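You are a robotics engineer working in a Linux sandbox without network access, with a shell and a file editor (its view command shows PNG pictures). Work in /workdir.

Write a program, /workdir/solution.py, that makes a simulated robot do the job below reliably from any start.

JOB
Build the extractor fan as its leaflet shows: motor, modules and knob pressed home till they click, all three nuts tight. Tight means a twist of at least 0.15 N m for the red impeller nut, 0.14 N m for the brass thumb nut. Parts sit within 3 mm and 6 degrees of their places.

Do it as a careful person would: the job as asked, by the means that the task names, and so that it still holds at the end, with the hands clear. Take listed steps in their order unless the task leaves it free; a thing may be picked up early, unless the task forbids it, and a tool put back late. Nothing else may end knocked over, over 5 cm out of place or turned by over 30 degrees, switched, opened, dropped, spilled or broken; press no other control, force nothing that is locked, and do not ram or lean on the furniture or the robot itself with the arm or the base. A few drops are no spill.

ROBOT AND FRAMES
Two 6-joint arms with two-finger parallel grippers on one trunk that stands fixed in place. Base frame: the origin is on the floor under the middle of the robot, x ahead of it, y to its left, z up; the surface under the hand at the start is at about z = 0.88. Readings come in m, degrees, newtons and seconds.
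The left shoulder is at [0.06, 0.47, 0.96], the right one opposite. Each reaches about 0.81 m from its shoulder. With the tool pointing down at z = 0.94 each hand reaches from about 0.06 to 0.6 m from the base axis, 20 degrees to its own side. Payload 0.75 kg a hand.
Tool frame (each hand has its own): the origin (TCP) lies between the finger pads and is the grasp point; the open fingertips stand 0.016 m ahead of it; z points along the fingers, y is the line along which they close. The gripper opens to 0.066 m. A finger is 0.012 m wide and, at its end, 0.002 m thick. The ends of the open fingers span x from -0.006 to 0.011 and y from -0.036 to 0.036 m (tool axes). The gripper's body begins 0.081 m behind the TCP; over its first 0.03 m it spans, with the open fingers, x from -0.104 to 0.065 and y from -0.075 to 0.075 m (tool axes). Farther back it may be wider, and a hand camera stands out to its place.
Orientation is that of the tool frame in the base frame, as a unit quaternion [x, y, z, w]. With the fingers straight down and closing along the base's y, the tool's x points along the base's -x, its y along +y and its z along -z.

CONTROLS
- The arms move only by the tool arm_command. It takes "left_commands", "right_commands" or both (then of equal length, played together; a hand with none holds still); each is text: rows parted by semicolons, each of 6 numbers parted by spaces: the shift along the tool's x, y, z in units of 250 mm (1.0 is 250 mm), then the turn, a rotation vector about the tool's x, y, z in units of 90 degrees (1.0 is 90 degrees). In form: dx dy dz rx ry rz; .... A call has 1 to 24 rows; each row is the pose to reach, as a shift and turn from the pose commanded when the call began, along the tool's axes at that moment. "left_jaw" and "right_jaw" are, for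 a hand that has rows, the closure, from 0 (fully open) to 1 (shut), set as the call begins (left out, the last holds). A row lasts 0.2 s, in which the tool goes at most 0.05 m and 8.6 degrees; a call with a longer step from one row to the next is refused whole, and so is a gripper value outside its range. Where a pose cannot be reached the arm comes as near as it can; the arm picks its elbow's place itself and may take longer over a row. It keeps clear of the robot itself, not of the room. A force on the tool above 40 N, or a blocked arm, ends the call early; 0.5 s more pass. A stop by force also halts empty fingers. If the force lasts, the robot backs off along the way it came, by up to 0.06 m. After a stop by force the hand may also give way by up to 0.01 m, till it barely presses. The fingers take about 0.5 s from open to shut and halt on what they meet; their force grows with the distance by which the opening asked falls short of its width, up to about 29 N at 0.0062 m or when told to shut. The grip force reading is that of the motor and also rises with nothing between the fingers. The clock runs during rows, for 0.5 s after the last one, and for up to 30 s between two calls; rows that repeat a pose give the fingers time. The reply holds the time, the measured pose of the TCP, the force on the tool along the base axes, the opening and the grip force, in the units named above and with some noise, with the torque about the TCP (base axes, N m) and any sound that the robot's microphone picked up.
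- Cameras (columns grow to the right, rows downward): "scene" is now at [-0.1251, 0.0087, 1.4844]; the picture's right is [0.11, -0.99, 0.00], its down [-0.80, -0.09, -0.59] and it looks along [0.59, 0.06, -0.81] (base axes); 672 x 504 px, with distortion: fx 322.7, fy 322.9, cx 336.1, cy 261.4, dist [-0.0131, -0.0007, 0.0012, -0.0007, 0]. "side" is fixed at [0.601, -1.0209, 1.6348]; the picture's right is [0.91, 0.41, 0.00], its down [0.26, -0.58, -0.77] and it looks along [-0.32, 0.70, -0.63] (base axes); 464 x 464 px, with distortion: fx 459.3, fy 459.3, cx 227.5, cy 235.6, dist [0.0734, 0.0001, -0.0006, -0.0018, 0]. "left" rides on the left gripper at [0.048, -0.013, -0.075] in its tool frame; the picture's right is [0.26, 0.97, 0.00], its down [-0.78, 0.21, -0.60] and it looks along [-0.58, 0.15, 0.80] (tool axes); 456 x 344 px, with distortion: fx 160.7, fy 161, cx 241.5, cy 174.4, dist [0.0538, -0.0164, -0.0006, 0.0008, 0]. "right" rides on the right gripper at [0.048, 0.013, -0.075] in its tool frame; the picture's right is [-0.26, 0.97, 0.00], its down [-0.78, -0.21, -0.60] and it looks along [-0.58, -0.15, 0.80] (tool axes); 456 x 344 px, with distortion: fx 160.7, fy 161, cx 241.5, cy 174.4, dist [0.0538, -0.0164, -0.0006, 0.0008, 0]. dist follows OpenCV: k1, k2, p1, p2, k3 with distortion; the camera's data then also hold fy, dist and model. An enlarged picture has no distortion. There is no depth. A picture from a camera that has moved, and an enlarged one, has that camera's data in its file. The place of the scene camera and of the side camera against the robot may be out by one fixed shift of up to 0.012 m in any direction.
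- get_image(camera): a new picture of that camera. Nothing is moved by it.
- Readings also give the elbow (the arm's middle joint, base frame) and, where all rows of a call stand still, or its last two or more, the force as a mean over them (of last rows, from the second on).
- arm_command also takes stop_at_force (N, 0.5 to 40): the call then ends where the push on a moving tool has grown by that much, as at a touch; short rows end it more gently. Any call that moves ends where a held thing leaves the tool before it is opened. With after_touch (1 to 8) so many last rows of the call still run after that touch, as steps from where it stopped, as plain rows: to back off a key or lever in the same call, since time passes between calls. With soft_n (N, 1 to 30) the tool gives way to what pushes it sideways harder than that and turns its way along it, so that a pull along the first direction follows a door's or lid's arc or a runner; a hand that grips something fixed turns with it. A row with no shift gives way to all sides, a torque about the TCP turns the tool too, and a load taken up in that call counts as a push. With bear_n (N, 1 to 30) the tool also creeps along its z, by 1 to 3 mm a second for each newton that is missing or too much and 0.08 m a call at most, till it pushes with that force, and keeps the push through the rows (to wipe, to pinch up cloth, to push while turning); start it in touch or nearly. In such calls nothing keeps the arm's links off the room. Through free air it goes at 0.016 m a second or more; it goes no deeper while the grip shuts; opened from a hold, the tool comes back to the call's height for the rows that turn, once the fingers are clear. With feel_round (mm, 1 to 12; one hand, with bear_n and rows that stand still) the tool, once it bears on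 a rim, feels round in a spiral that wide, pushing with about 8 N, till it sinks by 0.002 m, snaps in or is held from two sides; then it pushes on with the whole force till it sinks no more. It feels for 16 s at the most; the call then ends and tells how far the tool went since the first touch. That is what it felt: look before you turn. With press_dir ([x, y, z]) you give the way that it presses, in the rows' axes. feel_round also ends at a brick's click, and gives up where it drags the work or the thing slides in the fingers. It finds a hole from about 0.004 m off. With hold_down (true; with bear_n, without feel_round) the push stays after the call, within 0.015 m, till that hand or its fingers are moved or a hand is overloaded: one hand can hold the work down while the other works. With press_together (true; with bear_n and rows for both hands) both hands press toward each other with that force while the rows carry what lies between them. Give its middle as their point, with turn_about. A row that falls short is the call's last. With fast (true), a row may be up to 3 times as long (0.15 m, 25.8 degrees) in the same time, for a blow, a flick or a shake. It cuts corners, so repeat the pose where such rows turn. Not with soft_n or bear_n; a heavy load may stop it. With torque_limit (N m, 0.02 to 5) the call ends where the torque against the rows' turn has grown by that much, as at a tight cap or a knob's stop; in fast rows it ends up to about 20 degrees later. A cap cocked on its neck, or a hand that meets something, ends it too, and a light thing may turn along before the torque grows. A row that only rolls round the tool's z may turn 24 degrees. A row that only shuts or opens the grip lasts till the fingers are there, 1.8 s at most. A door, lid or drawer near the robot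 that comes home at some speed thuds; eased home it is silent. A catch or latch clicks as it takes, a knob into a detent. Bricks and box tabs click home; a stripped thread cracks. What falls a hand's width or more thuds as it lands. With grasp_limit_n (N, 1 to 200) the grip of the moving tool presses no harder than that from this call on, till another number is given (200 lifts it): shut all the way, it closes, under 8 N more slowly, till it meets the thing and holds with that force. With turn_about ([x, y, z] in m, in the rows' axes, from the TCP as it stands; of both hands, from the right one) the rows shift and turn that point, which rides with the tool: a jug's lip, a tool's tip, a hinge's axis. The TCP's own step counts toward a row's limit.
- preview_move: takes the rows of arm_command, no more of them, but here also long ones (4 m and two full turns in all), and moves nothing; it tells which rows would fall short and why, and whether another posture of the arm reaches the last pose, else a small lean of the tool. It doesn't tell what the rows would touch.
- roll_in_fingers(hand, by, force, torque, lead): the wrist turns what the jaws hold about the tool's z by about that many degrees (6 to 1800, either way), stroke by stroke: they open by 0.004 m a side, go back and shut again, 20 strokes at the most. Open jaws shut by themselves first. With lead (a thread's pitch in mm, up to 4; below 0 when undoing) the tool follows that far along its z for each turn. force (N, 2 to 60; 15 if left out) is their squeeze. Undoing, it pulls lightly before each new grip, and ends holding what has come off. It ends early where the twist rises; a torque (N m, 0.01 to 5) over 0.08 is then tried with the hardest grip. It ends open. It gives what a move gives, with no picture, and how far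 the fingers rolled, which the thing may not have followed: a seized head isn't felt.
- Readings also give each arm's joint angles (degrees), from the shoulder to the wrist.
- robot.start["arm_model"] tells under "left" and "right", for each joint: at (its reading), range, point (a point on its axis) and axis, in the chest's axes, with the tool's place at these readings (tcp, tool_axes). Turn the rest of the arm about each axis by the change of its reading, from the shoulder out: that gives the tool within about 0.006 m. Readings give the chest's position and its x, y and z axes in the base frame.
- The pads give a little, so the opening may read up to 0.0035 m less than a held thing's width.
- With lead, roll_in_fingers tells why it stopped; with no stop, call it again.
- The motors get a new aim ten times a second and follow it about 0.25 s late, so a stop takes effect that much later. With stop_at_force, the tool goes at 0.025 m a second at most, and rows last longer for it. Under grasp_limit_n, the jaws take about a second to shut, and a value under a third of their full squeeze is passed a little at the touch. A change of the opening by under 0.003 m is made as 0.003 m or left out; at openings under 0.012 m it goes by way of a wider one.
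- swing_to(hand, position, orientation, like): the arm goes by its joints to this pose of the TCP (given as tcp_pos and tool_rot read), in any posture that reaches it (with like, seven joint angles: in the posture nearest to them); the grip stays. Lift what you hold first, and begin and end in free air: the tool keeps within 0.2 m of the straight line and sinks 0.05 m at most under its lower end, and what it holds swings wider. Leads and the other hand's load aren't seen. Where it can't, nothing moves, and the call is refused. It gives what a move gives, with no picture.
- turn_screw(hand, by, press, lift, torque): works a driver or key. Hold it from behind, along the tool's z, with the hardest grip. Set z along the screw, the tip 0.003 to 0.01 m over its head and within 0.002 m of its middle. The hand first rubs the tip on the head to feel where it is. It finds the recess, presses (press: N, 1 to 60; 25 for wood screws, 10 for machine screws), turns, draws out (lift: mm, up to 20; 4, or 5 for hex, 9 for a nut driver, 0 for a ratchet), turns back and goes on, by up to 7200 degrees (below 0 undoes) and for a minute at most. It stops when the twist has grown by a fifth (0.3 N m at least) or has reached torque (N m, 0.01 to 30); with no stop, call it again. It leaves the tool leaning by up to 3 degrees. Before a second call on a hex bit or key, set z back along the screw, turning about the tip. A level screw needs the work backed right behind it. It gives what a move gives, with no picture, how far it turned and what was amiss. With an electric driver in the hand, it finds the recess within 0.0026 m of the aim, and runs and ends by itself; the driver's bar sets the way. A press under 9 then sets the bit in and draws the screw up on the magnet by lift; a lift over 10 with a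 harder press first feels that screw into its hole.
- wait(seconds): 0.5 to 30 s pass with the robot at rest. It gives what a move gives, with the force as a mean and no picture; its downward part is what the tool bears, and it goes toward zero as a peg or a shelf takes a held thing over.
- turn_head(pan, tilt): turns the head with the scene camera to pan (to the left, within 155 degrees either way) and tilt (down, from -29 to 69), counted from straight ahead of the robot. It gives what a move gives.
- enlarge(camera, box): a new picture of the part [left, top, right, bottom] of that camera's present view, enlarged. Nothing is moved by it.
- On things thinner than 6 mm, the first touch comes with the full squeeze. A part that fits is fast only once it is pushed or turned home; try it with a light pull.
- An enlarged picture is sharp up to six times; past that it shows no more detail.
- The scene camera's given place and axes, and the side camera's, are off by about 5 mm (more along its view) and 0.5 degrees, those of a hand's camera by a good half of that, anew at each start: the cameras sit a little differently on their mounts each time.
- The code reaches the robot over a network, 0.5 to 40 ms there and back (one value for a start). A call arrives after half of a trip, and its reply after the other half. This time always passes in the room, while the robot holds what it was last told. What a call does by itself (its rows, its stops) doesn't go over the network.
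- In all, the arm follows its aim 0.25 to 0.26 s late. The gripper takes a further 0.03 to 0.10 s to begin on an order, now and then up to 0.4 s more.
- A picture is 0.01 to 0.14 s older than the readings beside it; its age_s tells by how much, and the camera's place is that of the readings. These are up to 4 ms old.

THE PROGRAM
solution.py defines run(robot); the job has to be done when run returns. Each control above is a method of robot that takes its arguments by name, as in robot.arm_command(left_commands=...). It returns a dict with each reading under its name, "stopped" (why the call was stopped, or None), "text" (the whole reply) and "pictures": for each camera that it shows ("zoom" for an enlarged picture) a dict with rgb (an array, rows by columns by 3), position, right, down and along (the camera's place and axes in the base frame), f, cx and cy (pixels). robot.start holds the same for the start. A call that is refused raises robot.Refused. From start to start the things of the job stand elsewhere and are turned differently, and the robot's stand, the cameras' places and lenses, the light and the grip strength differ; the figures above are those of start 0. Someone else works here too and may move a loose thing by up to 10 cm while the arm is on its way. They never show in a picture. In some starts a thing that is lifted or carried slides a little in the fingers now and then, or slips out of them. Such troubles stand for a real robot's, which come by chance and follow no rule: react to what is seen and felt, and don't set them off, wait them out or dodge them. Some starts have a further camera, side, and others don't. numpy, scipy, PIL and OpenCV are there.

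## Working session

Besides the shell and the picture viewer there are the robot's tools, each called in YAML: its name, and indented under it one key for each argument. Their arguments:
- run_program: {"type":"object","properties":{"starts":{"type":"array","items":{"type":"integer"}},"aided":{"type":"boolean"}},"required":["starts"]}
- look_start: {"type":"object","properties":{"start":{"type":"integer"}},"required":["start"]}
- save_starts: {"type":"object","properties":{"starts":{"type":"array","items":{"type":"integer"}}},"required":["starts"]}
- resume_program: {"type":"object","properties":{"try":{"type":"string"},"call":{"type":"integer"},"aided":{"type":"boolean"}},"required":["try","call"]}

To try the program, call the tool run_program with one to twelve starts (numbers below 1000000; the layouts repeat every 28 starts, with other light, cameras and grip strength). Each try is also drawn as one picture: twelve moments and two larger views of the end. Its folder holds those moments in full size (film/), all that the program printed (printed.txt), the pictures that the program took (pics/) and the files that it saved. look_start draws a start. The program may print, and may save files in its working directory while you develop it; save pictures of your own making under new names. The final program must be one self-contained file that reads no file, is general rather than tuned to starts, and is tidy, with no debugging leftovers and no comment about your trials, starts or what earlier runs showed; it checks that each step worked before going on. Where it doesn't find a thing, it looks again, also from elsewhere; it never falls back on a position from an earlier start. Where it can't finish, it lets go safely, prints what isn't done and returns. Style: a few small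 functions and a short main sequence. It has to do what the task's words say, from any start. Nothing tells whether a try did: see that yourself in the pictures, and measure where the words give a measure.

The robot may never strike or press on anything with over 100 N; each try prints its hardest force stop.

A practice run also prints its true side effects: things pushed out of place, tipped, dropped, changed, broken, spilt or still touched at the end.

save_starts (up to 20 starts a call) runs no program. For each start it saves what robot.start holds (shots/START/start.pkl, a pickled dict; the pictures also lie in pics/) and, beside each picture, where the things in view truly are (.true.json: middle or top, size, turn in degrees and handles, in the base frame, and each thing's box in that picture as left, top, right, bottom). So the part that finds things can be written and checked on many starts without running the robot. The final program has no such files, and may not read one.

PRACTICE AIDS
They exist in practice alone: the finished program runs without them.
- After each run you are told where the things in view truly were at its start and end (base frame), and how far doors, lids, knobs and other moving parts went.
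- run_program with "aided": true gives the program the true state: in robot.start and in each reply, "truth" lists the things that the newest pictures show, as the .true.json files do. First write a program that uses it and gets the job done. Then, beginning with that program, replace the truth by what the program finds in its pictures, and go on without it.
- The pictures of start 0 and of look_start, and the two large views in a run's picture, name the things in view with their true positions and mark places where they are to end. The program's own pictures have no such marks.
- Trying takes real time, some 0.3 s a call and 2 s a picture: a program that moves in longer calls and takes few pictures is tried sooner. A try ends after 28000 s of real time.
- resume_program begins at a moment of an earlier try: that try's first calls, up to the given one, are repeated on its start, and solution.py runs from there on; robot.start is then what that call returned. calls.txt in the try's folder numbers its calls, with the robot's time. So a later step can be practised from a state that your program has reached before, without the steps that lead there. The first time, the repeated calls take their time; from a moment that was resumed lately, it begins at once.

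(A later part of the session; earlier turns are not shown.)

```bash
cd /workdir; cat src/a_geom.py src/b_shape.py src/c_parts.py
```

```text
from functools import cache

import cv2
import numpy as np
from scipy import ndimage
from scipy.spatial.transform import Rotation

MM = 0.001
X, Y, Z = np.eye(3)
inv = np.linalg.inv
norm = np.linalg.norm


# ---------------------------------------------------------------- poses

def pose(turn=None, at=(0, 0, 0)):
    T = np.eye(4)
    T[:3, :3] = np.eye(3) if turn is None else turn
    T[:3, 3] = at
    return T


def shift(by):
    return pose(at=by)


def rot(vector):
    """Rotation matrix of a rotation vector in degrees."""
    return cv2.Rodrigues(np.radians(np.asarray(vector, float)))[0]


def rotvec(turn):
    return Rotation.from_matrix(turn[:3, :3]).as_rotvec(degrees=True)


def turn_about(point, vector):
    turn = rot(vector)
    return pose(turn, point - turn @ point)


def apply(T, points):
    return points @ T[:3, :3].T + T[:3, 3]


def unit(v):
    return v / (norm(v, axis=-1, keepdims=True) + 1e-12)


def heading(v):
    return np.degrees(np.arctan2(v[1], v[0]))


def toward(degrees):
    return np.array([np.cos(np.radians(degrees)), np.sin(np.radians(degrees)), 0.0])


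def wrap(degrees, period=360):
    return (degrees + period / 2) % period - period / 2


def angle(a, b):
    return np.degrees(np.arctan2(norm(np.cross(a, b)), a @ b))


def swing(a, b):
    """The smallest rotation vector that takes direction a to direction b."""
    return unit(np.cross(a, b)) * angle(a, b)


def between(A, B, share):
    turn = rot(rotvec(B[:3, :3] @ A[:3, :3].T) * share) @ A[:3, :3]
    return pose(turn, A[:3, 3] + (B[:3, 3] - A[:3, 3]) * share)


# ---------------------------------------------------------------- shapes

class Shape:
    """A part in its own frame: solid pieces, and points along the edges that show in pictures.

    It is described in millimetres and kept in metres."""

    FACES = ((0, 1, 2, 3), (4, 5, 6, 7), (0, 1, 5, 4), (1, 2, 6, 5), (2, 3, 7, 6), (3, 0, 4, 7))

    def __init__(self, spacing=2.0):
        self.spacing = spacing
        self.edges = np.zeros((0, 9))  # point, direction along the edge, direction away from the solid
        self.rods = []
        self.tubes = np.zeros((0, 6))
        self.blocks = np.zeros((0, 6, 4))
        self.corners = np.zeros((0, 3))
        self.hulls = []

    def _mark(self, points, along, away):
        rows = np.hstack(np.broadcast_arrays(points * MM, unit(along), unit(away)))
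        self.edges = np.vstack([self.edges, rows])

    def line(self, a, b, away):
        a, b = np.asarray(a, float), np.asarray(b, float)
        n = max(int(norm(b - a) / self.spacing), 1)
        self._mark(a + np.outer((np.arange(n) + 0.5) / n, b - a), b - a, np.asarray(away, float))
        return self

    def circle(self, r, z, at=(0, 0), side=1):
        turns = np.linspace(0, 360, max(int(6.3 * r / self.spacing), 16), endpoint=False)
        out = np.array([toward(a) for a in turns])
        self._mark(out * r + [*at, z], np.cross(Z, out), out * side)
        return self

    def rectangle(self, a, b, z, at=(0, 0), side=1):
        c = np.array([[a, b, 0], [-a, b, 0], [-a, -b, 0], [a, -b, 0]], float)
        for p, q in zip(c, np.roll(c, -1, 0)):
            self.line(p + [*at, z], q + [*at, z], (p + q) * side)
        return self

    def tube(self, r, z0, z1, at=(0, 0), hole=0, rims=(0, 1), sides=True):
        self.tubes = np.vstack([self.tubes, np.array([*at, z0, z1, r, hole]) * MM])
        ring = np.array([toward(a) for a in range(0, 360, 20)]) * r + [*at, 0]
        self.corners = np.vstack([self.corners, (ring + z0 * Z) * MM, (ring + z1 * Z) * MM])
        if sides:
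            self.rods.append(np.array([*at, z0, z1, r]) * MM)
        for z in np.array([z0, z1])[list(rims)]:
            self.circle(r, z, at)
            if hole:
                self.circle(hole, z, at, -1)
        return self

    def block(self, corners, edges=()):
        """A convex piece between two quadrangles; edges are pairs of its corners."""
        c = np.asarray(corners, float)
        planes = []
        for i, j, k, _ in self.FACES:
            n = unit(np.cross(c[j] - c[i], c[k] - c[i]))
            n = n if n @ (c[i] - c.mean(0)) > 0 else -n
            planes.append([*n, (c @ n).max() * MM])
        self.blocks = np.concatenate([self.blocks, [planes]])
        self.corners = np.vstack([self.corners, c * MM])
        self.hulls.append(c * MM)
        for i, j in edges:
            away, along = (c[i] + c[j]) / 2 - c.mean(0), unit(c[j] - c[i])
            self.line(c[i], c[j], away - along * (away @ along))
        return self

    def slab(self, a, b, z0, z1, at=(0, 0)):
        signs = ((1, 1), (-1, 1), (-1, -1), (1, -1))
        return self.block([[at[0] + i * a, at[1] + j * b, z] for z in (z0, z1) for i, j in signs])

    def box(self, a, b, z0, z1, at=(0, 0), wall=0, inner_foot=True):
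        if wall:
            for s in (-1, 1):
                self.slab(wall / 2, b, z0, z1, (at[0] + s * (a - wall / 2), at[1]))
                self.slab(a, wall / 2, z0, z1, (at[0], at[1] + s * (b - wall / 2)))
            for z in (z1, z0)[:1 + inner_foot]:
                self.rectangle(a - wall, b - wall, z, at, -1)
        else:
            self.slab(a, b, z0, z1, at)
        self.rectangle(a, b, z0, at).rectangle(a, b, z1, at)
        for i in (-1, 1):
            for j in (-1, 1):
                x, y = at[0] + i * a, at[1] + j * b
                self.line((x, y, z0), (x, y, z1), (i, j, 0))
        return self

    def skin(self, spacing):
        """Points all over the surface, that many millimetres apart."""
        def steps(length):
            return np.linspace(0, 1, int(length / MM / spacing) + 2)

        patches = []
        for a, b, c, d in (hull[list(face)] for hull in self.hulls for face in self.FACES):
            u, v = steps(max(norm(b - a), norm(c - d)))[:, None, None], steps(max(norm(d - a), norm(c - b)))[:, None]
            patches.append(((a + u * (b - a)) * (1 - v) + (d + u * (c - d)) * v).reshape(-1, 3))
        for x, y, z0, z1, r, hole in self.tubes:
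            rings = [(r, z0 + (z1 - z0) * t) for t in steps(z1 - z0)]
            rings += [(hole + (r - hole) * t, z) for t in steps(r - hole) for z in (z0, z1)]
            for radius, z in rings:
                t = 2 * np.pi * steps(2 * np.pi * radius)
                patches.append(np.column_stack([x + radius * np.cos(t), y + radius * np.sin(t), z + 0 * t]))
        points = np.vstack(patches)
        return points[np.unique(np.round(points / (0.5 * spacing * MM)), axis=0, return_index=True)[1]]

    def edges_from(self, eye):
        """The fixed edges and the outlines of the round pieces, as seen from eye."""
        rows = [self.edges]
        for x, y, z0, z1, r in self.rods:
            d = eye - [x, y, eye[2]]
            if norm(d) > 1.5 * r:
                n = max(int((z1 - z0) / MM / self.spacing), 2)
                heights = z0 + (np.arange(n) + 0.5) / n * (z1 - z0)
                for s in (-1, 1):
                    out = toward(heading(d) + s * np.degrees(np.arccos(r / norm(d))))
                    points = out * r + [x, y, 0] + np.outer(heights, Z)
                    rows.append(np.hstack(np.broadcast_arrays(points, Z, out)))
        return np.vstack(rows)

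    def cuts(self, a, b, grow=-0.05 * MM):
        """Which of the segments from a to b pass through the shape, grown by that much."""
        d = b - a + 1e-9
        hit = np.zeros(len(d), bool)
        if len(self.blocks):
            normals, offsets = self.blocks[..., :3].reshape(-1, 3), self.blocks[..., 3].ravel()
            rate = (d @ normals.T).reshape(len(d), -1, 6)
            t = (offsets + grow - a @ normals.T).reshape(len(d), -1, 6) / rate
            enter = np.where(rate < 0, t, 0).max(2).clip(min=0)
            leave = np.where(rate > 0, t, 1).min(2).clip(max=1)
            hit |= (enter < leave).any(1)
        if len(self.tubes):
            x, y, z0, z1, r, hole = self.tubes.T
            ta, tb = (z0 - grow - a[:, 2:]) / d[:, 2:], (z1 + grow - a[:, 2:]) / d[:, 2:]
            enter, leave = np.minimum(ta, tb).clip(min=0), np.maximum(ta, tb).clip(max=1)
            px, py, dx, dy = a[:, :1] - x, a[:, 1:2] - y, d[:, :1], d[:, 1:2]
            nearest = np.clip(-(px * dx + py * dy) / (dx * dx + dy * dy), enter, leave)
            near, first, last = (np.hypot(px + t * dx, py + t * dy) for t in (nearest, enter, leave))
            hit |= ((enter < leave) & (near < r + grow) & (np.maximum(first, last) > hole - grow)).any(1)
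        return hit


# ---------------------------------------------------------------- the fan's parts and the gripper

SEAT, STUDS = (-27, 0), ((75, 50), (-75, -50))
GREEN_SOCKET, BLUE_SOCKET, ROUND_SOCKET = (47, 40), (60, -2), (58, -43)
WIDEST = 0.066
DOWN = np.diag([-1.0, 1, -1])
FINGERTIP = 15.9
PAD_MIDDLE = 3.4


def housing_shape():
    s = Shape(2.5).slab(87, 62, 0, 3).box(90, 65, 0, 25, wall=3, inner_foot=False).rectangle(87, 62, 3, side=-1)
    for at in (GREEN_SOCKET, BLUE_SOCKET):
        s.box(17.5, 12.5, 3, 10, at, wall=3)
    s.tube(26.5, 3, 10, SEAT, hole=22.5).tube(13.2, 3, 10, ROUND_SOCKET, hole=10.4)
    for at in STUDS:
        s.tube(5, 3, 32, at).tube(2.8, 32, 90, at, rims=(1,))
    return s


def impeller_shape():
    s = Shape().tube(15.7, 0, 28, hole=4.2, rims=(1,))
    blade = np.array([[x, y, 8.3 + 0.4 * y] for x, y in ((13, -4.9), (41.2, -14.7), (41.2, 14.4), (13, 4.8))])
    for k in range(7):
        corners = blade @ rot(Z * k * 360 / 7).T
        s.block(np.vstack([corners - 1.2 * Z, corners]), [(4, 5), (5, 6), (6, 7)])
    return s


def motor_shape():
    s = Shape(1.5).tube(22, 0.4, 21.9).tube(21, 21.9, 23, rims=(1,), sides=False).tube(3.5, 23, 61)
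    return s.circle(22.1, 7.8).circle(22.1, 16.7).circle(17.85, 23).circle(19.05, 23)


def cover_shape():
    s = Shape(3).box(90, 65, 0, 53).tube(17, 53, 67, SEAT, rims=(1,))
    for k, r in enumerate((44.4, 37.6, 34.2, 30.6, 26.8)):
        s.circle(r, 53, SEAT, (-1) ** (k + 1))
    for at in STUDS:
        s.circle(3.5, 53, at, -1)
    return s.circle(4.1, 53, BLUE_SOCKET, -1)


def brass_nut_shape():
    return Shape(1).tube(11, 0.5, 12.2, hole=3.3, rims=(0,)).tube(10.3, 12.2, 13, hole=3.3, rims=(1,), sides=False)


def cap_shape(r, height):
    return Shape(1).tube(r, 0, height - 1.5, rims=(0,)).tube(0.93 * r, height - 1.5, height, rims=(1,), sides=False)


def capacitor_shape():
    s = Shape(1.5).tube(8.9, 0, 1, rims=(0,), sides=False).tube(10, 1, 41, rims=())
    return s.tube(8.9, 41, 42, rims=(1,), sides=False)


def finger_sections(gap, side):
    """The corners of a finger's cross-sections, from its tip to the gripper's body."""
    sections = ((FINGERTIP, -1.8, 8.55, 0, 0.62), (-34.6, -19.6, 18.9, 5, 22.2), (-50, -24, 30, 6, 29), (-81, -24, 31, 8, 30))
    return np.array([[[x, side * (gap / MM / 2 + u), z] for x, u in ((a, near), (b, near), (b, far), (a, far))]
                     for z, a, b, near, far in sections])


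def finger_shape(gap, pieces=(0, 1, 2)):
    s = Shape(1.5)
    for side in (-1, 1):
        sections = finger_sections(gap, side)
        for k in pieces:
            s.block(np.vstack(sections[k:k + 2]), [(0, 1), (0, 4), (2, 6)] if k == 0 else [])
    return s


@cache
def gripper_points(gap):
    """Points on the fingers' front halves, and on the rest of the hand with its cameras."""
    body = finger_shape(gap, (1,)).slab(33, 75, -112, -81).slab(38, 23, -130, -84, (-70, 0))
    body.slab(17, 28, -98, -73, (50, 0)).slab(36, 36, -235, -215)
    return finger_shape(gap, (0,)).skin(4), body.skin(9)


class Part:
    """A part of the fan: its shape, its place in the housing, how it is gripped, and where it is."""

    def __init__(self, name, shape, home=(0, 0, 0), depth=0, grips=(), leans=(0,), round=True, pad=PAD_MIDDLE):
        self.name, self.shape, self.round = name, shape, round
        self.home, self.depth = shift(np.array(home) * MM), depth * MM
        self.spins = np.array([pose(rot(Z * a)) for a in range(0, 360, 15 if round else 360)])
        self.grips = [Grip(*grip, lean, pad) for grip in grips for lean in leans]
        self.skin, self.coarse = shape.skin(1.8), shape.skin(8)
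        self.middle = (shape.corners.min(0) + shape.corners.max(0)) / 2
        self.radius = norm(shape.corners - self.middle, axis=1).max()
        self.T, self.mounted = None, False

    @property
    def centre(self):
        return apply(self.T, self.middle)

    @property
    def corners(self):
        return apply(self.T, self.shape.corners)

    def resting(self, turn, point):
        """The pose in which the part, turned so, rests on the level of a point with its middle above it."""
        corners = (self.shape.corners - self.middle) @ turn.T
        return pose(turn, point - turn @ self.middle - Z * corners[:, 2].min())

    def unspun(self, T):
        """The same pose, with a round part turned about its axis so that its y is level."""
        up = T[2, :3]
        return T @ pose(rot(Z * heading(up))) if self.round and up[2] < 0.995 else T


class Grip:
    """A pose of the tool in a part's frame: the pads lie on a point, and the tool leans from the part's axis."""

    DEPTH = 11

    def __init__(self, point, direction, width, lean, pad):
        self.point, self.width, self.lean = np.array(point) * MM, width * MM, lean
        self.opening, self.ajar = min(self.width + 16 * MM, WIDEST), self.width + 7 * MM
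        turn = rot(Z * direction) @ rot(Y * lean) @ DOWN
        self.T = pose(turn, self.point - turn @ [pad * MM, 0, self.DEPTH * MM])


def fan_parts():
    """The housing, and the parts in the order in which they go on."""
    some = (0, 12, -12, 24, -24, 34, -34)
    every = (*some, 40, -40, 46, -46, 54, -54, 70, -70, 90, -90, 110, -110)

    def faces(*heights):
        return [((0, 0, z), a, (18, 28)[a // 90 % 2]) for z in heights for a in (0, 90, 180, 270)]

    def brass_nut(at):
        return Part("brass nut", brass_nut_shape(), (*at, 78), 13, [((0, 0, 8), 0, 22)], every, pad=0)

    hub = [((*SEAT, 60), a, 34) for a in range(0, 360, 15)]
    humidity = Shape(1.5).box(13.7, 8.8, 0.2, 42.8)
    timer = Shape(1.5).box(13.7, 8.7, 0.2, 58.2).tube(3, 58.2, 85)
    return Part("housing", housing_shape(), round=False), [
        Part("duct ring", Shape(3).tube(52, 0, 47.6, hole=48.7), (*SEAT, 3), 13, [((0, 50.4, 37), 0, 3.3)], some),
        Part("motor", motor_shape(), (*SEAT, 3), 7, [((0, 0, 15), 0, 44)], every),
        Part("impeller", impeller_shape(), (*SEAT, 27), 38, [((0, 0, 22), 0, 31.5)], some),
        Part("red nut", cap_shape(12.05, 14.8), (*SEAT, 55), 10, [((0, 0, 8.5), 0, 24)], every, pad=0),
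        Part("humidity module", humidity, (*GREEN_SOCKET, 3), 7, faces(33, 23), every, round=False),
        Part("capacitor", capacitor_shape(), (*ROUND_SOCKET, 3), 7, [((0, 0, z), 0, 20) for z in (33, 23)], every),
        Part("timer module", timer, (*BLUE_SOCKET, 3), 7, faces(48, 34), every, round=False),
        Part("cover", cover_shape(), (0, 0, 25), 16, hub, some, round=False),
        brass_nut(STUDS[0]), brass_nut(STUDS[1]),
        Part("knob", cap_shape(9.05, 14), (*BLUE_SOCKET, 79), 9, [((0, 0, 8.5), 0, 18)], every)]
```

```bash
cd /workdir; cat src/d_view.py src/e_kin.py src/f_arm.py
```

```text
# ---------------------------------------------------------------- pictures and fitting

class View:
    """A picture, the pose of its camera, and the (shape, pose) pairs that may hide things in it."""

    def __init__(self, picture, camera=None, screens=()):
        axes = np.column_stack([picture["right"], picture["down"], picture["along"]])
        self.given = pose(Rotation.from_matrix(axes).as_matrix(), picture["position"])
        self.camera = self.given if camera is None else camera
        self.screens = list(screens)
        self.f = np.array([picture["f"], picture.get("fy", picture["f"])])
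        self.centre = np.array([picture["cx"], picture["cy"]])
        self.dist = np.asarray(picture.get("dist", np.zeros(5)), float)
        self.rgb = cv2.GaussianBlur(picture["rgb"].astype(np.float32), (0, 0), 0.7)
        self.size = np.array(self.rgb.shape[1::-1])
        self.dx = cv2.Scharr(self.rgb, -1, 1, 0) / 32
        self.dy = cv2.Scharr(self.rgb, -1, 0, 1) / 32
        self.grain = max(float(np.median(norm(self.dx, axis=2))), 0.5)
        self._fields = {}

    @property
    def eye(self):
        return self.camera[:3, 3]

    def project(self, points):
        q = (points - self.eye) @ self.camera[:3, :3]
        xy = q[..., :2] / np.maximum(q[..., 2:], 0.005)
        if self.dist.any():
            k1, k2, p1, p2, _ = self.dist
            x, y = xy[..., 0], xy[..., 1]
            r2 = np.minimum(x * x + y * y, 4.0)
            xy = xy * (1 + k1 * r2 + k2 * r2 * r2)[..., None] + np.stack(
                [2 * p1 * x * y + p2 * (r2 + 2 * x * x), p1 * (r2 + 2 * y * y) + 2 * p2 * x * y], -1)
        return xy * self.f + self.centre

    def rays(self, pixels):
        matrix = np.array([[self.f[0], 0, self.centre[0]], [0, self.f[1], self.centre[1]], [0, 0, 1]])
        xy = cv2.undistortPoints(np.reshape(pixels, (-1, 1, 2)).astype(float), matrix, self.dist)[:, 0]
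        return np.column_stack([xy, np.ones(len(xy))]) @ self.camera[:3, :3].T

    def ground(self, pixels, z):
        """Where the rays through these pixels meet the level plane at height z."""
        d = self.rays(pixels)
        return self.eye + d * (z - self.eye[2]) / np.minimum(d[:, 2:], -1e-3)

    def scale(self, point):
        """Pixels a metre at that point."""
        return self.f[0] / max((point - self.eye) @ self.camera[:3, 2], 0.02)

    def shows(self, points, others=(), margin=3):
        uv = self.project(points)
        seen = ((uv > margin) & (uv < self.size - 1 - margin)).all(1)
        seen &= (points - self.eye) @ self.camera[:3, 2] > 0.01
        for shape, T, grow in [(s, T, 1.5 * MM) for s, T in self.screens] + [(s, T, -0.05 * MM) for s, T in others]:
            if seen.any():
                back = inv(T)
                seen[seen] = ~shape.cuts(apply(back, points[seen]), apply(back, self.eye), grow)
        return seen

    def outline(self, shape, T, others=()):
        """The visible edge points of a shape and their directions, in the shape's frame."""
        rows = shape.edges_from(apply(inv(T), self.eye))
        rows = rows[self.shows(apply(T, rows[:, :3] + 0.15 * MM * rows[:, 6:]), [(shape, T), *others])]
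        return rows[:, :3], rows[:, 3:6]

    def trace(self, points, along, T):
        """Pixels and normals of edge points."""
        uv = self.project(apply(T, points))
        tangent = unit(self.project(apply(T, points + 0.1 * MM * along)) - uv)
        return uv, tangent[:, ::-1] * [-1, 1]

    def field(self, blur):
        """The direction of the edges at each pixel, as cosine and sine of the doubled angle."""
        if blur not in self._fields:
            xx, yy, xy = ((a * b).sum(2) for a, b in ((self.dx, self.dx), (self.dy, self.dy), (self.dx, self.dy)))
            power = xx + yy
            level = power + cv2.GaussianBlur(power, (0, 0), 2.0) + (2.5 * self.grain) ** 2
            field = 1.5 * np.dstack([xx - yy, 2 * xy]) / level[..., None]
            self._fields[blur] = cv2.GaussianBlur(field, (0, 0), blur) * np.sqrt(1 + blur * blur / 2)
        return self._fields[blur]

    def agreement(self, uv, normals, blur):
        """How well the picture's edges at these pixels run the way that the normals say."""
        field = sample(self.field(blur), uv)
        nx, ny = normals[..., 0], normals[..., 1]
        return field[..., 0] * (nx * nx - ny * ny) + field[..., 1] * 2 * nx * ny

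    def nearest_edges(self, uv, normals, reach):
        """For each edge point, the distance along its normal to an edge in the picture, and a weight."""
        steps = np.arange(-np.ceil(reach) - 1, np.ceil(reach) + 1.1, 0.5)
        line = uv[:, None] + steps[:, None] * normals[:, None]
        side = normals[:, None, ::-1] * [-1, 1]
        dx, dy = (sum(sample(g, line + k * side) for k in (-1.2, 0, 1.2)) / 3 for g in (self.dx, self.dy))
        nx, ny = normals[:, None, :1], normals[:, None, 1:]
        across, along = norm(dx * nx + dy * ny, axis=2), norm(dx * ny - dy * nx, axis=2)
        left, mid, right = across[:, :-2], across[:, 1:-1], across[:, 2:]
        strength = mid ** 2 / (mid ** 2 + (2.5 * self.grain) ** 2 + (0.3 * across.max(1, keepdims=True)) ** 2)
        strength *= (mid > left) & (mid >= right) & (along[:, 1:-1] < 0.6 * mid)
        best = (strength * np.exp(-(steps[1:-1] / reach) ** 2)).argmax(1)
        a, b, c, weight = (v[np.arange(len(uv)), best] for v in (left, mid, right, strength))
        return steps[1:-1][best] + np.clip(0.25 * (a - c) / np.minimum(a - 2 * b + c, -1e-6), -0.5, 0.5), weight


def sample(image, uv):
    flat = uv.reshape(-1, 2).astype(np.float32)
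    grid = np.resize(flat, (len(flat) // 512 + 1, 512, 2))
    values = cv2.remap(image, grid, None, cv2.INTER_LINEAR).reshape(len(grid) * 512, -1)
    return values[:len(flat)].reshape(*uv.shape[:-1], -1)


def leeway(turn, move, axes=None):
    """The spread of a pose: degrees about and millimetres along three axes."""
    axes = np.eye(3) if axes is None else axes[:3, :3]
    spread = np.zeros((6, 6))
    spread[:3, :3], spread[3:, 3:] = axes * turn, axes * move * MM
    return spread


def nudged(T, pivot, twist):
    return shift(twist[3:]) @ turn_about(pivot, twist[:3]) @ T


class Search:
    """Coarse matching: the outline moves over the picture as far as the spread of its pose allows."""

    def __init__(self, view, shape, T, spread, pivot, others=()):
        points, along = view.outline(shape, T, others)
        pick = np.linspace(0, len(points) - 1, min(len(points), 240)).astype(int)
        points, along = points[pick], along[pick]
        self.view = view
        self.uv, self.normals = view.trace(points, along, T)
        _, sizes, self.basis = np.linalg.svd(spread / np.repeat([[1], [MM]], 3, 0), full_matrices=False)
        self.basis = self.basis[sizes > 1e-6]
        moved = [view.project(apply(nudged(T, pivot, 0.1 * spread @ z), points)) for z in self.basis]
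        self.flow = ((np.array(moved) - self.uv) * 10).astype(np.float32)

    def scores(self, z, blur):
        uv = self.uv.astype(np.float32) + np.tensordot(z.astype(np.float32), self.flow, 1)
        return self.view.agreement(uv, self.normals, blur).mean(-1) - 0.004 * (z * z).sum(-1)

    def shifts(self, keep):
        """The best shifts of the whole outline, and the width of the grid that they lie on."""
        common = self.flow.mean(1)
        cover = common.T @ common + 0.25 * np.eye(2)
        step = max(round(np.sqrt(cover.diagonal().max()) / 5), 1)
        du, dv = (np.arange(-n, n + 1) * step for n in np.ceil(3 * np.sqrt(cover.diagonal()) / step))
        z = np.stack(np.meshgrid(du, dv), -1) @ inv(cover) @ common.T
        score = self.scores(z, 0.6 * step + 0.4)
        peaks = score == ndimage.maximum_filter(score, 3)
        return z[peaks][np.argsort(-score[peaks])[:keep]], step

    def candidates(self, keep):
        if len(self.uv) < 8:
            return []
        z, step = self.shifts(8)
        across = (self.flow * self.normals).sum(2) / np.sqrt(len(self.uv))
        ways, sizes, _ = np.linalg.svd(across, full_matrices=False)
        random = np.random.default_rng(0)
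        for jitter in np.geomspace(2 * step + 2, 1.0, 6):
            steps = random.normal(size=(900, len(sizes))) * np.minimum(jitter / 2 / (sizes + 1e-6), 0.8)
            z = np.vstack([z, z[np.arange(900) % len(z)] + steps * random.random((900, 1)) * 1.6 @ ways.T])
            z = z[np.argsort(-self.scores(z, round(0.3 * jitter + 0.6, 1)))[:150]]
            apart = norm((z[:, None] - z) @ ways * sizes, axis=2) > max(0.4 * jitter, 1.2)
            z = z[(apart | np.triu(np.ones_like(apart))).all(1)][:16]
        return z[:keep] @ self.basis


class Fit:
    """The pose near T at which a shape's edges match those of the views best."""

    def __init__(self, views, shape, T, spread, pivot=None, others=(), start=None, reach=3.0):
        pivot = apply(T, shape.corners.mean(0)) if pivot is None else pivot
        z = np.zeros(spread.shape[1]) if start is None else start.copy()
        self.score, self.count, self.information = 0.0, 0, np.eye(len(z))
        for r in (reach, 0.7 * reach, 0.4 * reach + 1, 2.0, 1.5):
            self.T = nudged(T, pivot, spread @ z)
            terms = [self._terms(v, shape, spread, pivot + (spread @ z)[3:], others, r) for v in views]
            J, gap, weight = (np.concatenate(t) for t in zip(*terms))
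            if len(gap) < 8:
                return
            step = np.zeros(len(z))
            for width in (r, r / 2, r / 3):
                w = weight / (1 + ((gap - J @ step) / width) ** 2) ** 2 / max(r / 2, 1) ** 2
                self.information = J.T @ (J * w[:, None]) + np.eye(len(z))
                step = np.linalg.solve(self.information, J.T @ (w * gap) - z)
            z += step
        self.T, self.z, self.count = nudged(T, pivot, spread @ z), z, len(gap)
        self.score = float((weight * np.exp(-((gap - J @ step) / 1.2) ** 2)).mean())

    def _terms(self, view, shape, spread, pivot, others, reach):
        points, along = view.outline(shape, self.T, others)
        if not len(points):
            return np.zeros((0, spread.shape[1])), np.zeros(0), np.zeros(0)
        uv, normals = view.trace(points, along, self.T)
        world = apply(self.T, points)
        slope = np.stack([((view.project(world + 1e-5 * e) - uv) * normals).sum(1) * 1e5 for e in (X, Y, Z)], 1)
        J = np.hstack([np.radians(np.cross(world - pivot, slope)), slope]) @ spread
        return (J, *view.nearest_edges(uv, normals, reach))


def register(views, shape, T, spread, pivot=None, others=(), keep=2):
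    """Like Fit, but from farther off."""
    pivot = apply(T, shape.corners.mean(0)) if pivot is None else pivot
    starts = [*Search(views[0], shape, T, spread, pivot, others).candidates(keep)] or [None]
    return max((Fit(views, shape, T, spread, pivot, others, z) for z in starts), key=lambda fit: fit.score)


# ---------------------------------------------------------------- arm kinematics

TOOL_AXES = np.array([[0.0, 0, 1], [0, 1, 0], [-1, 0, 0]])


class Chain:
    """The six joints of an arm: waist, shoulder, elbow, forearm roll, wrist pitch and wrist roll."""

    LOW = np.array([-170, -80, 32, -120, 14, -168])
    HIGH = np.array([170, 62, 160, 120, 122, 168])

    def __init__(self, model, chest):
        points = np.array(model["point"]) + chest
        self.shoulder = points[1]
        self.upper = norm(points[3] - points[1])
        self.fore = norm(points[5] - points[3])
        self.hand = norm(np.array(model["tcp"]) + chest - points[5])
        self.crook = 90 - np.degrees(np.arcsin((points[3] - points[1])[2] / self.upper)) - model["at"][1]

    def frames(self, q):
        """A point on each joint's axis, the axes, and the pose of the tool."""
        links = (0 * X, self.upper * rot(self.crook * Y) @ Z, self.fore * X, 0 * X, self.hand * X, 0 * X)
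        turn, at, points, axes = np.eye(3), self.shoulder, [], []
        for axis, value, link in zip((Z, Y, Y, X, Y, X), q - [0, 0, 90, 0, 0, 0], links):
            points.append(at)
            axes.append(turn @ axis)
            turn = turn @ rot(axis * value)
            at = at + turn @ link
        return np.array(points), np.array(axes), pose(turn @ TOOL_AXES, at)

    def tool(self, q):
        return self.frames(q)[2]

    def jacobian(self, q, point=None):
        """Degrees of turn and metres of travel at the point, for a degree of each joint."""
        points, axes, T = self.frames(q)
        point = T[:3, 3] if point is None else point
        return np.hstack([axes, np.radians(np.cross(axes, point - points))]).T

    def joints(self, T):
        """The joint angles for one pose or a stack of poses; out of reach, the arm is stretched."""
        w = T[..., :3, 3] - self.hand * T[..., :3, 2] - self.shoulder
        waist, span = np.arctan2(w[..., 1], w[..., 0]), norm(w, axis=-1)
        rise = np.arcsin(w[..., 2] / span)
        a, b = self.upper, self.fore
        upper = rise + np.arccos(np.clip((a * a + span ** 2 - b * b) / (2 * a * span), -1, 1))
        fore = rise - np.arccos(np.clip((b * b + span ** 2 - a * a) / (2 * b * span), -1, 1))
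        c, s, cf, sf = np.cos(waist), np.sin(waist), np.cos(fore), np.sin(fore)
        back = np.stack([c * cf, s * cf, sf, -s, c, 0 * c, -c * sf, -s * sf, cf], -1).reshape(*c.shape, 3, 3)
        m = back @ T[..., :3, :3] @ TOOL_AXES.T
        q = np.degrees(np.stack([
            waist, np.pi / 2 - upper, upper - fore, np.arctan2(m[..., 1, 0], -m[..., 2, 0]),
            np.arccos(m[..., 0, 0].clip(-1, 1)), np.arctan2(m[..., 0, 1], m[..., 0, 2])], -1))
        return q + np.array([0, -1, 1, 0, 0, 0]) * self.crook

    def margin(self, T):
        """Degrees by which the joints stay inside their useful range."""
        q = self.joints(T)
        return np.minimum(q - self.LOW, self.HIGH - q).min(-1)

    def reaching(self, T):
        """The pose, leaned towards the shoulder as far as it takes to get there."""
        axis = toward(heading(T[:3, 3] - self.shoulder) - 90)
        poses = np.array([turn_about(T[:3, 3], axis * lean) @ T for lean in range(0, 50, 2)])
        q = self.joints(poses)
        return poses[np.argmax((q[:, 2] > self.LOW[2] - 4) & (q[:, 4] < self.HIGH[4]))]


# ---------------------------------------------------------------- the arms

class Arm:
    """One arm. Its poses are true ones: the motors' readings with the joints' offsets added."""

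    SOFTNESS = np.array([0.28, 0.38, 0.25, 0.7, 0.65, 2.0])  # degrees for each N m

    def __init__(self, rig, side):
        self.rig, self.side = rig, side
        self.chain = Chain(rig.reply["arm_model"][side], np.array(rig.reply["chest position"]))
        self.given_mount = inv(self.read) @ View(rig.reply["pictures"][side]).given
        self.mount = self.given_mount
        self.offsets = np.zeros(6)
        self.trim = np.zeros(6)
        self.aim, self.trust = self.read, 1
        self.held, self.grip, self.hold = None, None, None

    def reading(self, name):
        return np.array(self.rig.reply[f"{self.side}_{name}"])

    @property
    def read(self):
        return pose(Rotation.from_quat(self.reading("tool_rot")).as_matrix(), self.reading("tcp_pos"))

    @property
    def q(self):
        return self.chain.joints(self.read) + self.offsets

    @property
    def T(self):
        return self.chain.tool(self.q)

    @property
    def gap(self):
        return float(self.reading("finger_gap"))

    def track_aim(self, known):
        """The commanded pose is not reported, but shows in the motors' torque."""
        points, axes, _ = self.chain.frames(self.q)
        torque = np.r_[(axes[:3] * np.cross(points[4] - points[:3], self.reading("wrist_force"))).sum(1),
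                       axes[3:] @ self.reading("moment")]
        self.trust = min(self.trust + 1, 8) if known else 1
        self.aim = between(self.aim, self.chain.tool(self.q - self.offsets - self.SOFTNESS * torque), 1 / self.trust)

    def command(self, aims, gap=None, **options):
        """Sends one call whose rows are these commanded poses; tells whether it ran to its end."""
        steps = [inv(self.aim) @ T for T in aims]
        rows = [" ".join(f"{v:.5f}" for v in [*(D[:3, 3] / 0.25), *(rotvec(D) / 90)]) for D in steps]
        options[f"{self.side}_commands"] = ";".join(rows)
        if gap is not None:
            options[f"{self.side}_jaw"] = float(np.clip(1 - gap / WIDEST, 0, 1))
        reply = self.rig.call("arm_command", **options)
        ended = not reply["stopped"] and "out of reach" not in reply["text"]
        self.aim = aims[-1]
        self.track_aim(ended and not options.keys() & {"bear_n", "soft_n"})
        return ended

    def stay(self, rows, gap=None, **options):
        return self.command([self.aim] * rows, gap, **options)

    def slack(self):
        """Degrees by which the aim of a joint must lead it, either way, to overcome its friction."""
        load = norm(self.chain.frames(self.q)[0][4, :2] - self.chain.shoulder[:2])
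        return np.array([[-0.07, -0.3 - 2.2 * load, -0.3, -0.06, -0.2, -0.05], [0.07, 0.35 + load, 0.25, 0.06, 0.2, 0.05]])

    def follow(self, path, pace=1.0, rest=1, learn=0.0, **options):
        """Goes through a list of joint angles; with learn, that share of the error is made up for from then on."""
        at, slack = self.q, self.slack()
        aims = [self.chain.joints(self.aim) + self.offsets]
        lead = np.clip(aims[0] - at - self.trim, *slack * 0.6)
        for q in path:
            moving = abs(q - at) > 0.08
            lead = np.where(moving, np.where(q > at, slack[1], slack[0]), lead)
            at = np.where(moving, q, at)
            aims.append(q + lead + self.trim)
        rows = [self.chain.tool(q - self.offsets) for q in self.paced(aims, pace)]
        rows += rows[-1:] * rest
        for chunk in np.array_split(rows, (len(rows) - 1) // 24 + 1):
            if not self.command(chunk, **options):
                return False
        self.trim = self.trim + learn * np.clip(path[-1] - self.q, -1, 1)
        return True

    def paced(self, aims, pace):
        """Evenly spaced rows along a path of joint aims."""
        fine = np.vstack([np.linspace(a, b, int(abs(b - a).max() / 2) + 2)[1:] for a, b in zip(aims, aims[1:])])
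        fine = np.vstack([aims[0], fine])
        poses = [self.chain.tool(q) for q in fine]
        steps = [max(norm(B[:3, 3] - A[:3, 3]) / 0.038, norm(rotvec(inv(A) @ B)) / 7.2) for A, B in zip(poses, poses[1:])]
        clock = np.r_[0, np.cumsum(steps)] / pace
        times = np.linspace(0, clock[-1], int(clock[-1]) + 2)[1:]
        return list(np.column_stack([np.interp(times, clock, column) for column in fine.T]))

    def straight(self, T):
        """Joint angles along the straight way to a pose."""
        start = self.T
        n = int(max(norm(T[:3, 3] - start[:3, 3]) / (6 * MM), norm(rotvec(inv(start) @ T)) / 4)) + 1
        return [self.chain.joints(between(start, T, (k + 1) / n)) for k in range(n)]

    def line(self, T, pace=0.35, **options):
        return self.follow(self.straight(T), pace, **options)

    def miss(self, T, point, height=0.5):
        """Millimetres by which a point of the tool's frame is off its place in a pose; the turn counts a little."""
        off = (apply(self.T, point) - apply(T, point)) / MM
        return norm([*off[:2], height * off[2], 0.5 * norm(rotvec(inv(self.T) @ T))])

    def settle(self, T, back, within, point=FINGERTIP * MM * Z, height=0.5, tries=4):
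        """Comes to a pose, and anew from a step back, till it is met well enough."""
        for k in range(tries):
            if k:
                self.line(shift(back) @ T, rest=0)
            self.line(T, 0.15, learn=0.5)
            if self.miss(T, point, height) < within:
                break

    def view(self, points=None):
        """A picture of the hand's camera; with points, an enlarged one that takes them in."""
        picture = self.rig.picture(self.side, self.blank(), points)
        view = View(picture, screens=[(finger_shape(self.gap), np.eye(4))])
        view.q = self.chain.joints(view.given @ inv(self.given_mount))
        return self.placed(view)

    def placed(self, view):
        view.tool = self.chain.tool(view.q + self.offsets)
        view.camera = view.tool @ self.mount
        view.screens = [(view.screens[0][0], view.tool)]
        return view

    def blank(self):
        """The camera where it is now, for telling where things would show."""
        view = self.rig.lenses[self.side]
        view.camera = self.T @ self.mount
        return view
```

```bash
cd /workdir; cat src/g_rig.py src/h_room.py src/i_plan.py
```

```text
# ---------------------------------------------------------------- the robot and what it knows of itself

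class Trouble(Exception):
    """A step went wrong."""


class Rig:
    """The robot, with one running estimate of its joints' offsets, its head's error and the housing's place."""

    def __init__(self, robot):
        self.robot, self.reply = robot, robot.start
        self.lenses = {name: View(picture) for name, picture in robot.start["pictures"].items()}
        self.arms = [Arm(self, "left"), Arm(self, "right")]
        self.housing, self.parts = fan_parts()
        self.board = None
        self.sounds = []
        joints = [0.8, 1.0, 1.0, 1.8, 1.5, 2.0]
        self.doubt = np.diag([*joints, *joints, 0.5, 0.5, 0.5, 8 * MM, 8 * MM, 8 * MM, 0, 0, 0])

    def call(self, name, **options):
        try:
            self.reply = getattr(self.robot, name)(**options)
        except self.robot.Refused as refusal:
            raise Trouble(f"{name} was refused: {refusal}") from None
        self.sounds += [line for line in self.reply["text"].splitlines() if line.startswith("heard")]
        return self.reply

    def picture(self, camera, lens, points=None):
        if points is None:
            return self.robot.get_image(camera=camera)["pictures"][camera]
        uv = lens.project(points)
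        half = lens.size / 2 * np.clip((np.ptp(uv, axis=0) / lens.size).max() * 1.1, 0.16, 0.99)
        middle = np.clip((uv.min(0) + uv.max(0)) / 2, half, lens.size - half)
        box = [int(v) for v in (*(middle - half), *(middle + half))]
        return self.robot.enlarge(camera=camera, box=box)["pictures"]["zoom"]

    def view(self, points=None):
        """A picture of the scene camera; with points, an enlarged one that takes them in."""
        lens = self.lenses["scene"]
        return View(self.picture("scene", lens, points), lens.camera)

    def others(self, *left_out):
        """The shapes and poses of the things that may hide another."""
        for arm in self.arms:
            if arm.held:
                arm.held.T = arm.T @ arm.grip
        return [(p.shape, p.T) for p in (self.housing, *self.parts) if p.T is not None and p not in left_out]

    def move_housing(self, T):
        self.housing.T = T
        for part in self.parts:
            if part.mounted:
                part.T = T @ part.home

    def doubt_housing(self, turn, move):
        """The housing may have shifted by so many degrees and millimetres."""
        spread = self.doubt @ self.doubt.T + np.diag(np.r_[np.zeros(18), turn, move * MM, move * MM] ** 2)
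        self.doubt = np.linalg.cholesky(spread)

    def effects(self, eye, arm=None, q=None):
        """How each unknown shifts the housing as a camera at eye sees it."""
        effects = np.zeros((6, 21))
        if arm:
            first = 6 * self.arms.index(arm)
            effects[:, first:first + 6] = -arm.chain.jacobian(q, eye)
        else:
            effects[:, 12:18] = -np.eye(6)
        effects[:, 18] = [*Z, *np.radians(np.cross(Z, eye - self.housing.T[:3, 3]))]
        effects[3:5, 19:] = np.eye(2)
        return effects

    def sight_housing(self, views, arm=None, least=0.45):
        """Fits the housing in a camera's views and learns from it. Gives its pose as that camera sees it."""
        eye, before = views[0].eye.copy(), views[0].camera
        effects = self.effects(eye, arm, views[0].q + arm.offsets if arm else None)
        spread = np.hstack([effects @ self.doubt, leeway(0.15, 0.6) if arm else leeway(0.03, 1.0)])
        fit = register(views, self.housing.shape, self.housing.T, spread, eye, self.others(self.housing))
        if fit.score < least or fit.count < 60:
            return None
        change = self.doubt @ fit.z[:21]
        self.doubt = self.doubt @ np.linalg.cholesky(inv(fit.information)[:21, :21])
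        for each, offsets in zip(self.arms, change[:12].reshape(2, 6)):
            each.offsets = each.offsets + offsets
        head = self.lenses["scene"]
        head.camera = nudged(head.camera, head.eye, change[12:18])
        self.move_housing(nudged(self.housing.T, self.housing.T[:3, 3], np.r_[0, 0, change[18:], 0]))
        for view in views:
            view.camera = arm.placed(view).camera if arm else head.camera
        self.fit = fit
        return views[0].camera @ inv(before) @ fit.T


# ---------------------------------------------------------------- free space

COUNTER, BOARD = 0.880, 0.889
BOARD_SHAPE = Shape(6).box(110, 380, -9, 0)
KEEP_OUT = (  # x from, x to, y from, y to (from the board's middle) and height of what stands round the board
    (0.130, 0.182, -0.145, 0.065, 0.897), (0.128, 0.21, -0.44, -0.17, 0.912), (0.128, 0.197, 0.120, 0.190, 0.977),
    (0.195, 0.6, -0.44, 0.11, 0.96), (0.22, 0.6, -0.44, -0.13, 1.02), (0.225, 0.6, 0.11, 0.40, 1.11),
    (0.34, 0.6, -0.9, 0.9, 1.40), (-0.1, 0.12, -0.9, -0.41, 1.15), (0.12, 0.6, -0.9, -0.42, 0.96),
    (0.22, 0.6, -0.9, -0.42, 1.15))


class Terrain:
    """The height of everything on the counter, but for some parts left out."""

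    CELL = 2 * MM
    CORNER, SIZE = np.array([-0.1, -0.9]), np.array([500, 900])
    MARGINS = ((1, 1.0), (3, 2.5), (6, 10), (10, 22))  # cells sideways, millimetres upward

    def __init__(self, rig, *left_out):
        self.heights = np.full(self.SIZE, COUNTER, np.float32)
        for x0, x1, y0, y1, top in ((-0.11, 0.11, -0.38, 0.38, BOARD), *KEEP_OUT):
            outline = self.cells(apply(rig.board, np.array([[x0, y0, 0], [x1, y0, 0], [x1, y1, 0], [x0, y1, 0]])))
            patch = cv2.fillConvexPoly(np.zeros_like(self.heights), outline[:, ::-1].astype(np.int32), top)
            self.heights = np.maximum(self.heights, patch)
        held = [arm.held for arm in rig.arms]
        for part in (rig.housing, *rig.parts):
            if part.T is not None and part not in (*left_out, *held):
                points = apply(part.T, part.skin)
                np.maximum.at(self.heights, tuple(self.cells(points).T), points[:, 2].astype(np.float32))
        self.maps = [cv2.dilate(self.heights, cv2.getStructuringElement(cv2.MORPH_ELLIPSE, (2 * n + 1,) * 2)) + up * MM
                     for n, up in self.MARGINS]

    def cells(self, points):
        return np.clip(np.rint((points[..., :2] - self.CORNER) / self.CELL), 0, self.SIZE - 1).astype(np.int32)

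    def lack(self, poses, points, level):
        """For each pose, how much higher it would have to be to keep the points clear."""
        lacks = [np.zeros(0)]
        for chunk in np.array_split(poses.astype(np.float32), len(poses) // 500 + 1):
            placed = points.astype(np.float32) @ chunk[:, :3, :3].transpose(0, 2, 1) + chunk[:, None, :3, 3]
            cells = self.cells(placed)
            lacks.append((self.maps[level][cells[..., 0], cells[..., 1]] - placed[..., 2]).max(1, initial=-1))
        return np.concatenate(lacks)

    def admits(self, poses, gap, level=0):
        """Which poses of the tool are free; level 1 asks for more room."""
        tips, body = gripper_points(round(gap, 3))
        free = np.ones(len(poses), bool)
        for points, margin in ((body[::23], level + 1), (tips[::11], level), (body, level + 1), (tips, level)):
            free[free] = self.lack(poses[free], points, margin) < 0
        return free


def travel(arm, goal, **options):
    """Goes to a pose, high enough to pass over what lies between."""
    chain, start, end = arm.chain, arm.q, arm.chain.joints(goal)
    poses = np.array([chain.tool(q) for q in np.linspace(start, end, int(abs(end - start).max() / 2.5) + 3)])
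    poses[:, :3, 3] = np.linspace(poses[0, :3, 3], goal[:3, 3], len(poses))
    points = np.vstack(gripper_points(round(max(arm.gap, options.get("gap", 0)), 2)))
    if arm.held:
        points = np.vstack([points, apply(arm.grip, arm.held.coarse)])
    lack = Terrain(arm.rig).lack(poses, points, 3)
    height = max((poses[:, 2, 3] + lack)[lack > 0], default=0)

    def raised(T, share=1.0):
        return chain.joints(chain.reaching(shift(Z * max(height - T[2, 3], 0) * share) @ T))

    shares = np.linspace(0, 1, 5)
    path = [raised(poses[0], s) for s in shares] + [raised(T) for T in poses] + [raised(goal, s) for s in shares[::-1]]
    arm.trim = arm.trim / 2
    if not arm.follow(path, learn=0.3, **options):
        raise Trouble(f"the {arm.side} arm was stopped on its way")


def park(arm):
    """Folds the arm back, out of the other one's way and out of the head's view."""
    waist = -40 if arm.side == "left" else 40
    travel(arm, arm.chain.tool(np.array([waist, -42, 103, 0, 112, 0])))


def tool_turn(yaw, lean=0, towards=0):
    """The fingers point down, turned by yaw, and then lean out in the direction towards."""
    return rot(-lean * toward(towards + 90)) @ rot(Z * yaw) @ DOWN


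def vantages(arm, target, distances):
    """Free poses from which the hand's camera sees a point, just ahead of the fingers."""
    out = heading(target - arm.chain.shoulder)
    turns = [tool_turn(out + yaw, lean, out + aside) for yaw in range(-150, 151, 30)
             for lean, aside in ((0, 0), (15, 0), (20, -60), (20, 60), (30, 0), (35, -30), (35, 30), (45, 0))]
    poses = np.array([pose(turn, target - turn[:, 2] * d) for turn in turns for d in distances])
    poses = poses[arm.chain.margin(poses) > 4]
    return poses[Terrain(arm.rig).admits(poses, WIDEST, 2)]


def calibrate(arm):
    """Learns the camera's place from the fingers, and the joints' offsets from a few views of the housing."""
    rig = arm.rig
    poses = vantages(arm, apply(rig.housing.T, 0.02 * Z), (0.11, 0.15, 0.2))
    for k in range(4):
        joints = arm.chain.joints(poses)
        spreads = [rig.effects(T[:3, 3], arm, q) @ rig.doubt / np.repeat([[0.15], [0.6 * MM]], 3, 0) for T, q in zip(poses, joints)]
        worth = [np.linalg.slogdet(s @ s.T + np.eye(6))[1] for s in spreads] - abs(joints - arm.q).max(1) / 80
        travel(arm, poses[np.argmax(worth)], gap=WIDEST)
        if k == 0:
            find_mount(arm)
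        rig.sight_housing([arm.view(apply(rig.housing.T, rig.housing.shape.corners))], arm)


def find_mount(arm):
    fingers = finger_shape(arm.gap)
    view = arm.view(apply(arm.T, fingers.edges[fingers.edges[:, 2] > -0.025, :3]))
    view.screens = []
    fit = register([view], fingers, view.tool, leeway(0.3, 2.5), view.eye, keep=5)
    if fit.score < 0.35:
        raise Trouble(f"the {arm.side} camera does not show the fingers")
    arm.mount = inv(fit.T) @ view.camera
    arm.fit = fit


# ---------------------------------------------------------------- choosing grips and stopovers

STANDOFF = 0.035


def grip_costs(arm, part, grip, placements, terrain, rise=0.015, gap=None):
    """For each placement of the part, the best pose of the tool with this grip, and what speaks against it."""
    tools = (placements[:, None] @ part.spins @ grip.T).reshape(-1, 4, 4)
    cost = np.full(len(tools), np.inf)
    k = np.flatnonzero((tools[:, 2, 2] < -0.5) & (abs(tools[:, 2, 1]) < 0.45))
    back = shift(-STANDOFF * Z)
    margin = np.min([arm.chain.margin(T) for T in (tools[k], shift(rise * Z) @ tools[k], tools[k] @ back)], axis=0)
    k, margin = k[margin > 0], margin[margin > 0]
    cost[k] = 1 + 2 * np.exp(-margin / 8) + 3 * (1 + tools[k, 2, 2]) + 8 * tools[k, 2, 1] ** 2
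    cost[k] += 0.2 * (arm.chain.joints(tools[k])[:, 5] / 180) ** 2 + (abs(grip.lean) / 90) ** 2
    for T, level, penalty in ((tools, 0, np.inf), (tools @ back, 0, np.inf), (tools, 1, 1.5)):
        k = k[np.isfinite(cost[k])]
        cost[k[~terrain.admits(T[k], gap or grip.opening, level)]] += penalty
    cost, tools = cost.reshape(len(placements), -1), tools.reshape(len(placements), -1, 4, 4)
    best = cost.argmin(1)
    return cost[range(len(best)), best], tools[range(len(best)), best]


def stopovers(rig, part, terrain):
    """Free places on the board, with the part upright or on its side."""
    headings = range(0, 360, 30)
    turns = [rot(Z * a) for a in headings[:1 if part.round else None]]
    if part.grips[-1].lean < -90 and part.T[2, 2] < -0.5:
        turns += [rot(Z * a) @ rot((Y if part.round else X) * -90) for a in headings]
    spots = apply(rig.board, np.array([[x, y, 0] for x in np.arange(-4, 5) * 0.021 for y in np.arange(-17, 18) * 0.021]))
    places = np.array([shift(spot) @ T for T in (part.resting(turn, 0 * Z) for turn in turns) for spot in spots])
    places = places[terrain.lack(places, part.coarse, 2) < (Terrain.MARGINS[2][1] + 1) * MM]
    return places[np.random.default_rng(0).permutation(len(places))[:700]]


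def plan(rig, part, goal=None):
    """The first move of the cheapest way to bring a part home: arm, grip, the tool's pose, and a stopover or None."""
    terrain = Terrain(rig, part)
    holds = [(arm, grip) for arm in rig.arms for grip in part.grips]
    here = [grip_costs(arm, part, grip, part.unspun(part.T)[None], terrain) for arm, grip in holds]
    first = np.array([cost[0] for cost, _ in here])
    last = home_costs(rig, part, holds, terrain)
    if (first + last).min() > 7 and np.isfinite(first.min()) and np.isfinite(last.min()):
        places = stopovers(rig, part, terrain)
        table = np.array([grip_costs(arm, part, grip, places, terrain)[0] for arm, grip in holds])
        onward = last
        for _ in range(3):
            via = table + (table + onward[:, None]).min(0) + 2 * norm(places[:, :2, 3] - part.T[:2, 3], axis=1) + 2
            onward = np.minimum(last, via.min(1, initial=np.inf))
        k = (first + onward).argmin()
        if onward[k] < last[k] and np.isfinite(first[k]):
            return *holds[k], here[k][1][0], places[via[k].argmin()]
    k = (first + last).argmin()
    return (*holds[k], here[k][1][0], None) if np.isfinite(first[k] + last[k]) else None


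def home_costs(rig, part, holds, terrain):
    steepest = 0 if "nut" in part.name else 34
    home = (rig.housing.T @ part.home)[None]
    return np.array([grip_costs(arm, part, grip, home, terrain, part.depth + 8 * MM, grip.ajar)[0][0] + (grip.lean / 20) ** 2
                     if abs(grip.lean) <= steepest else np.inf for arm, grip in holds])
```

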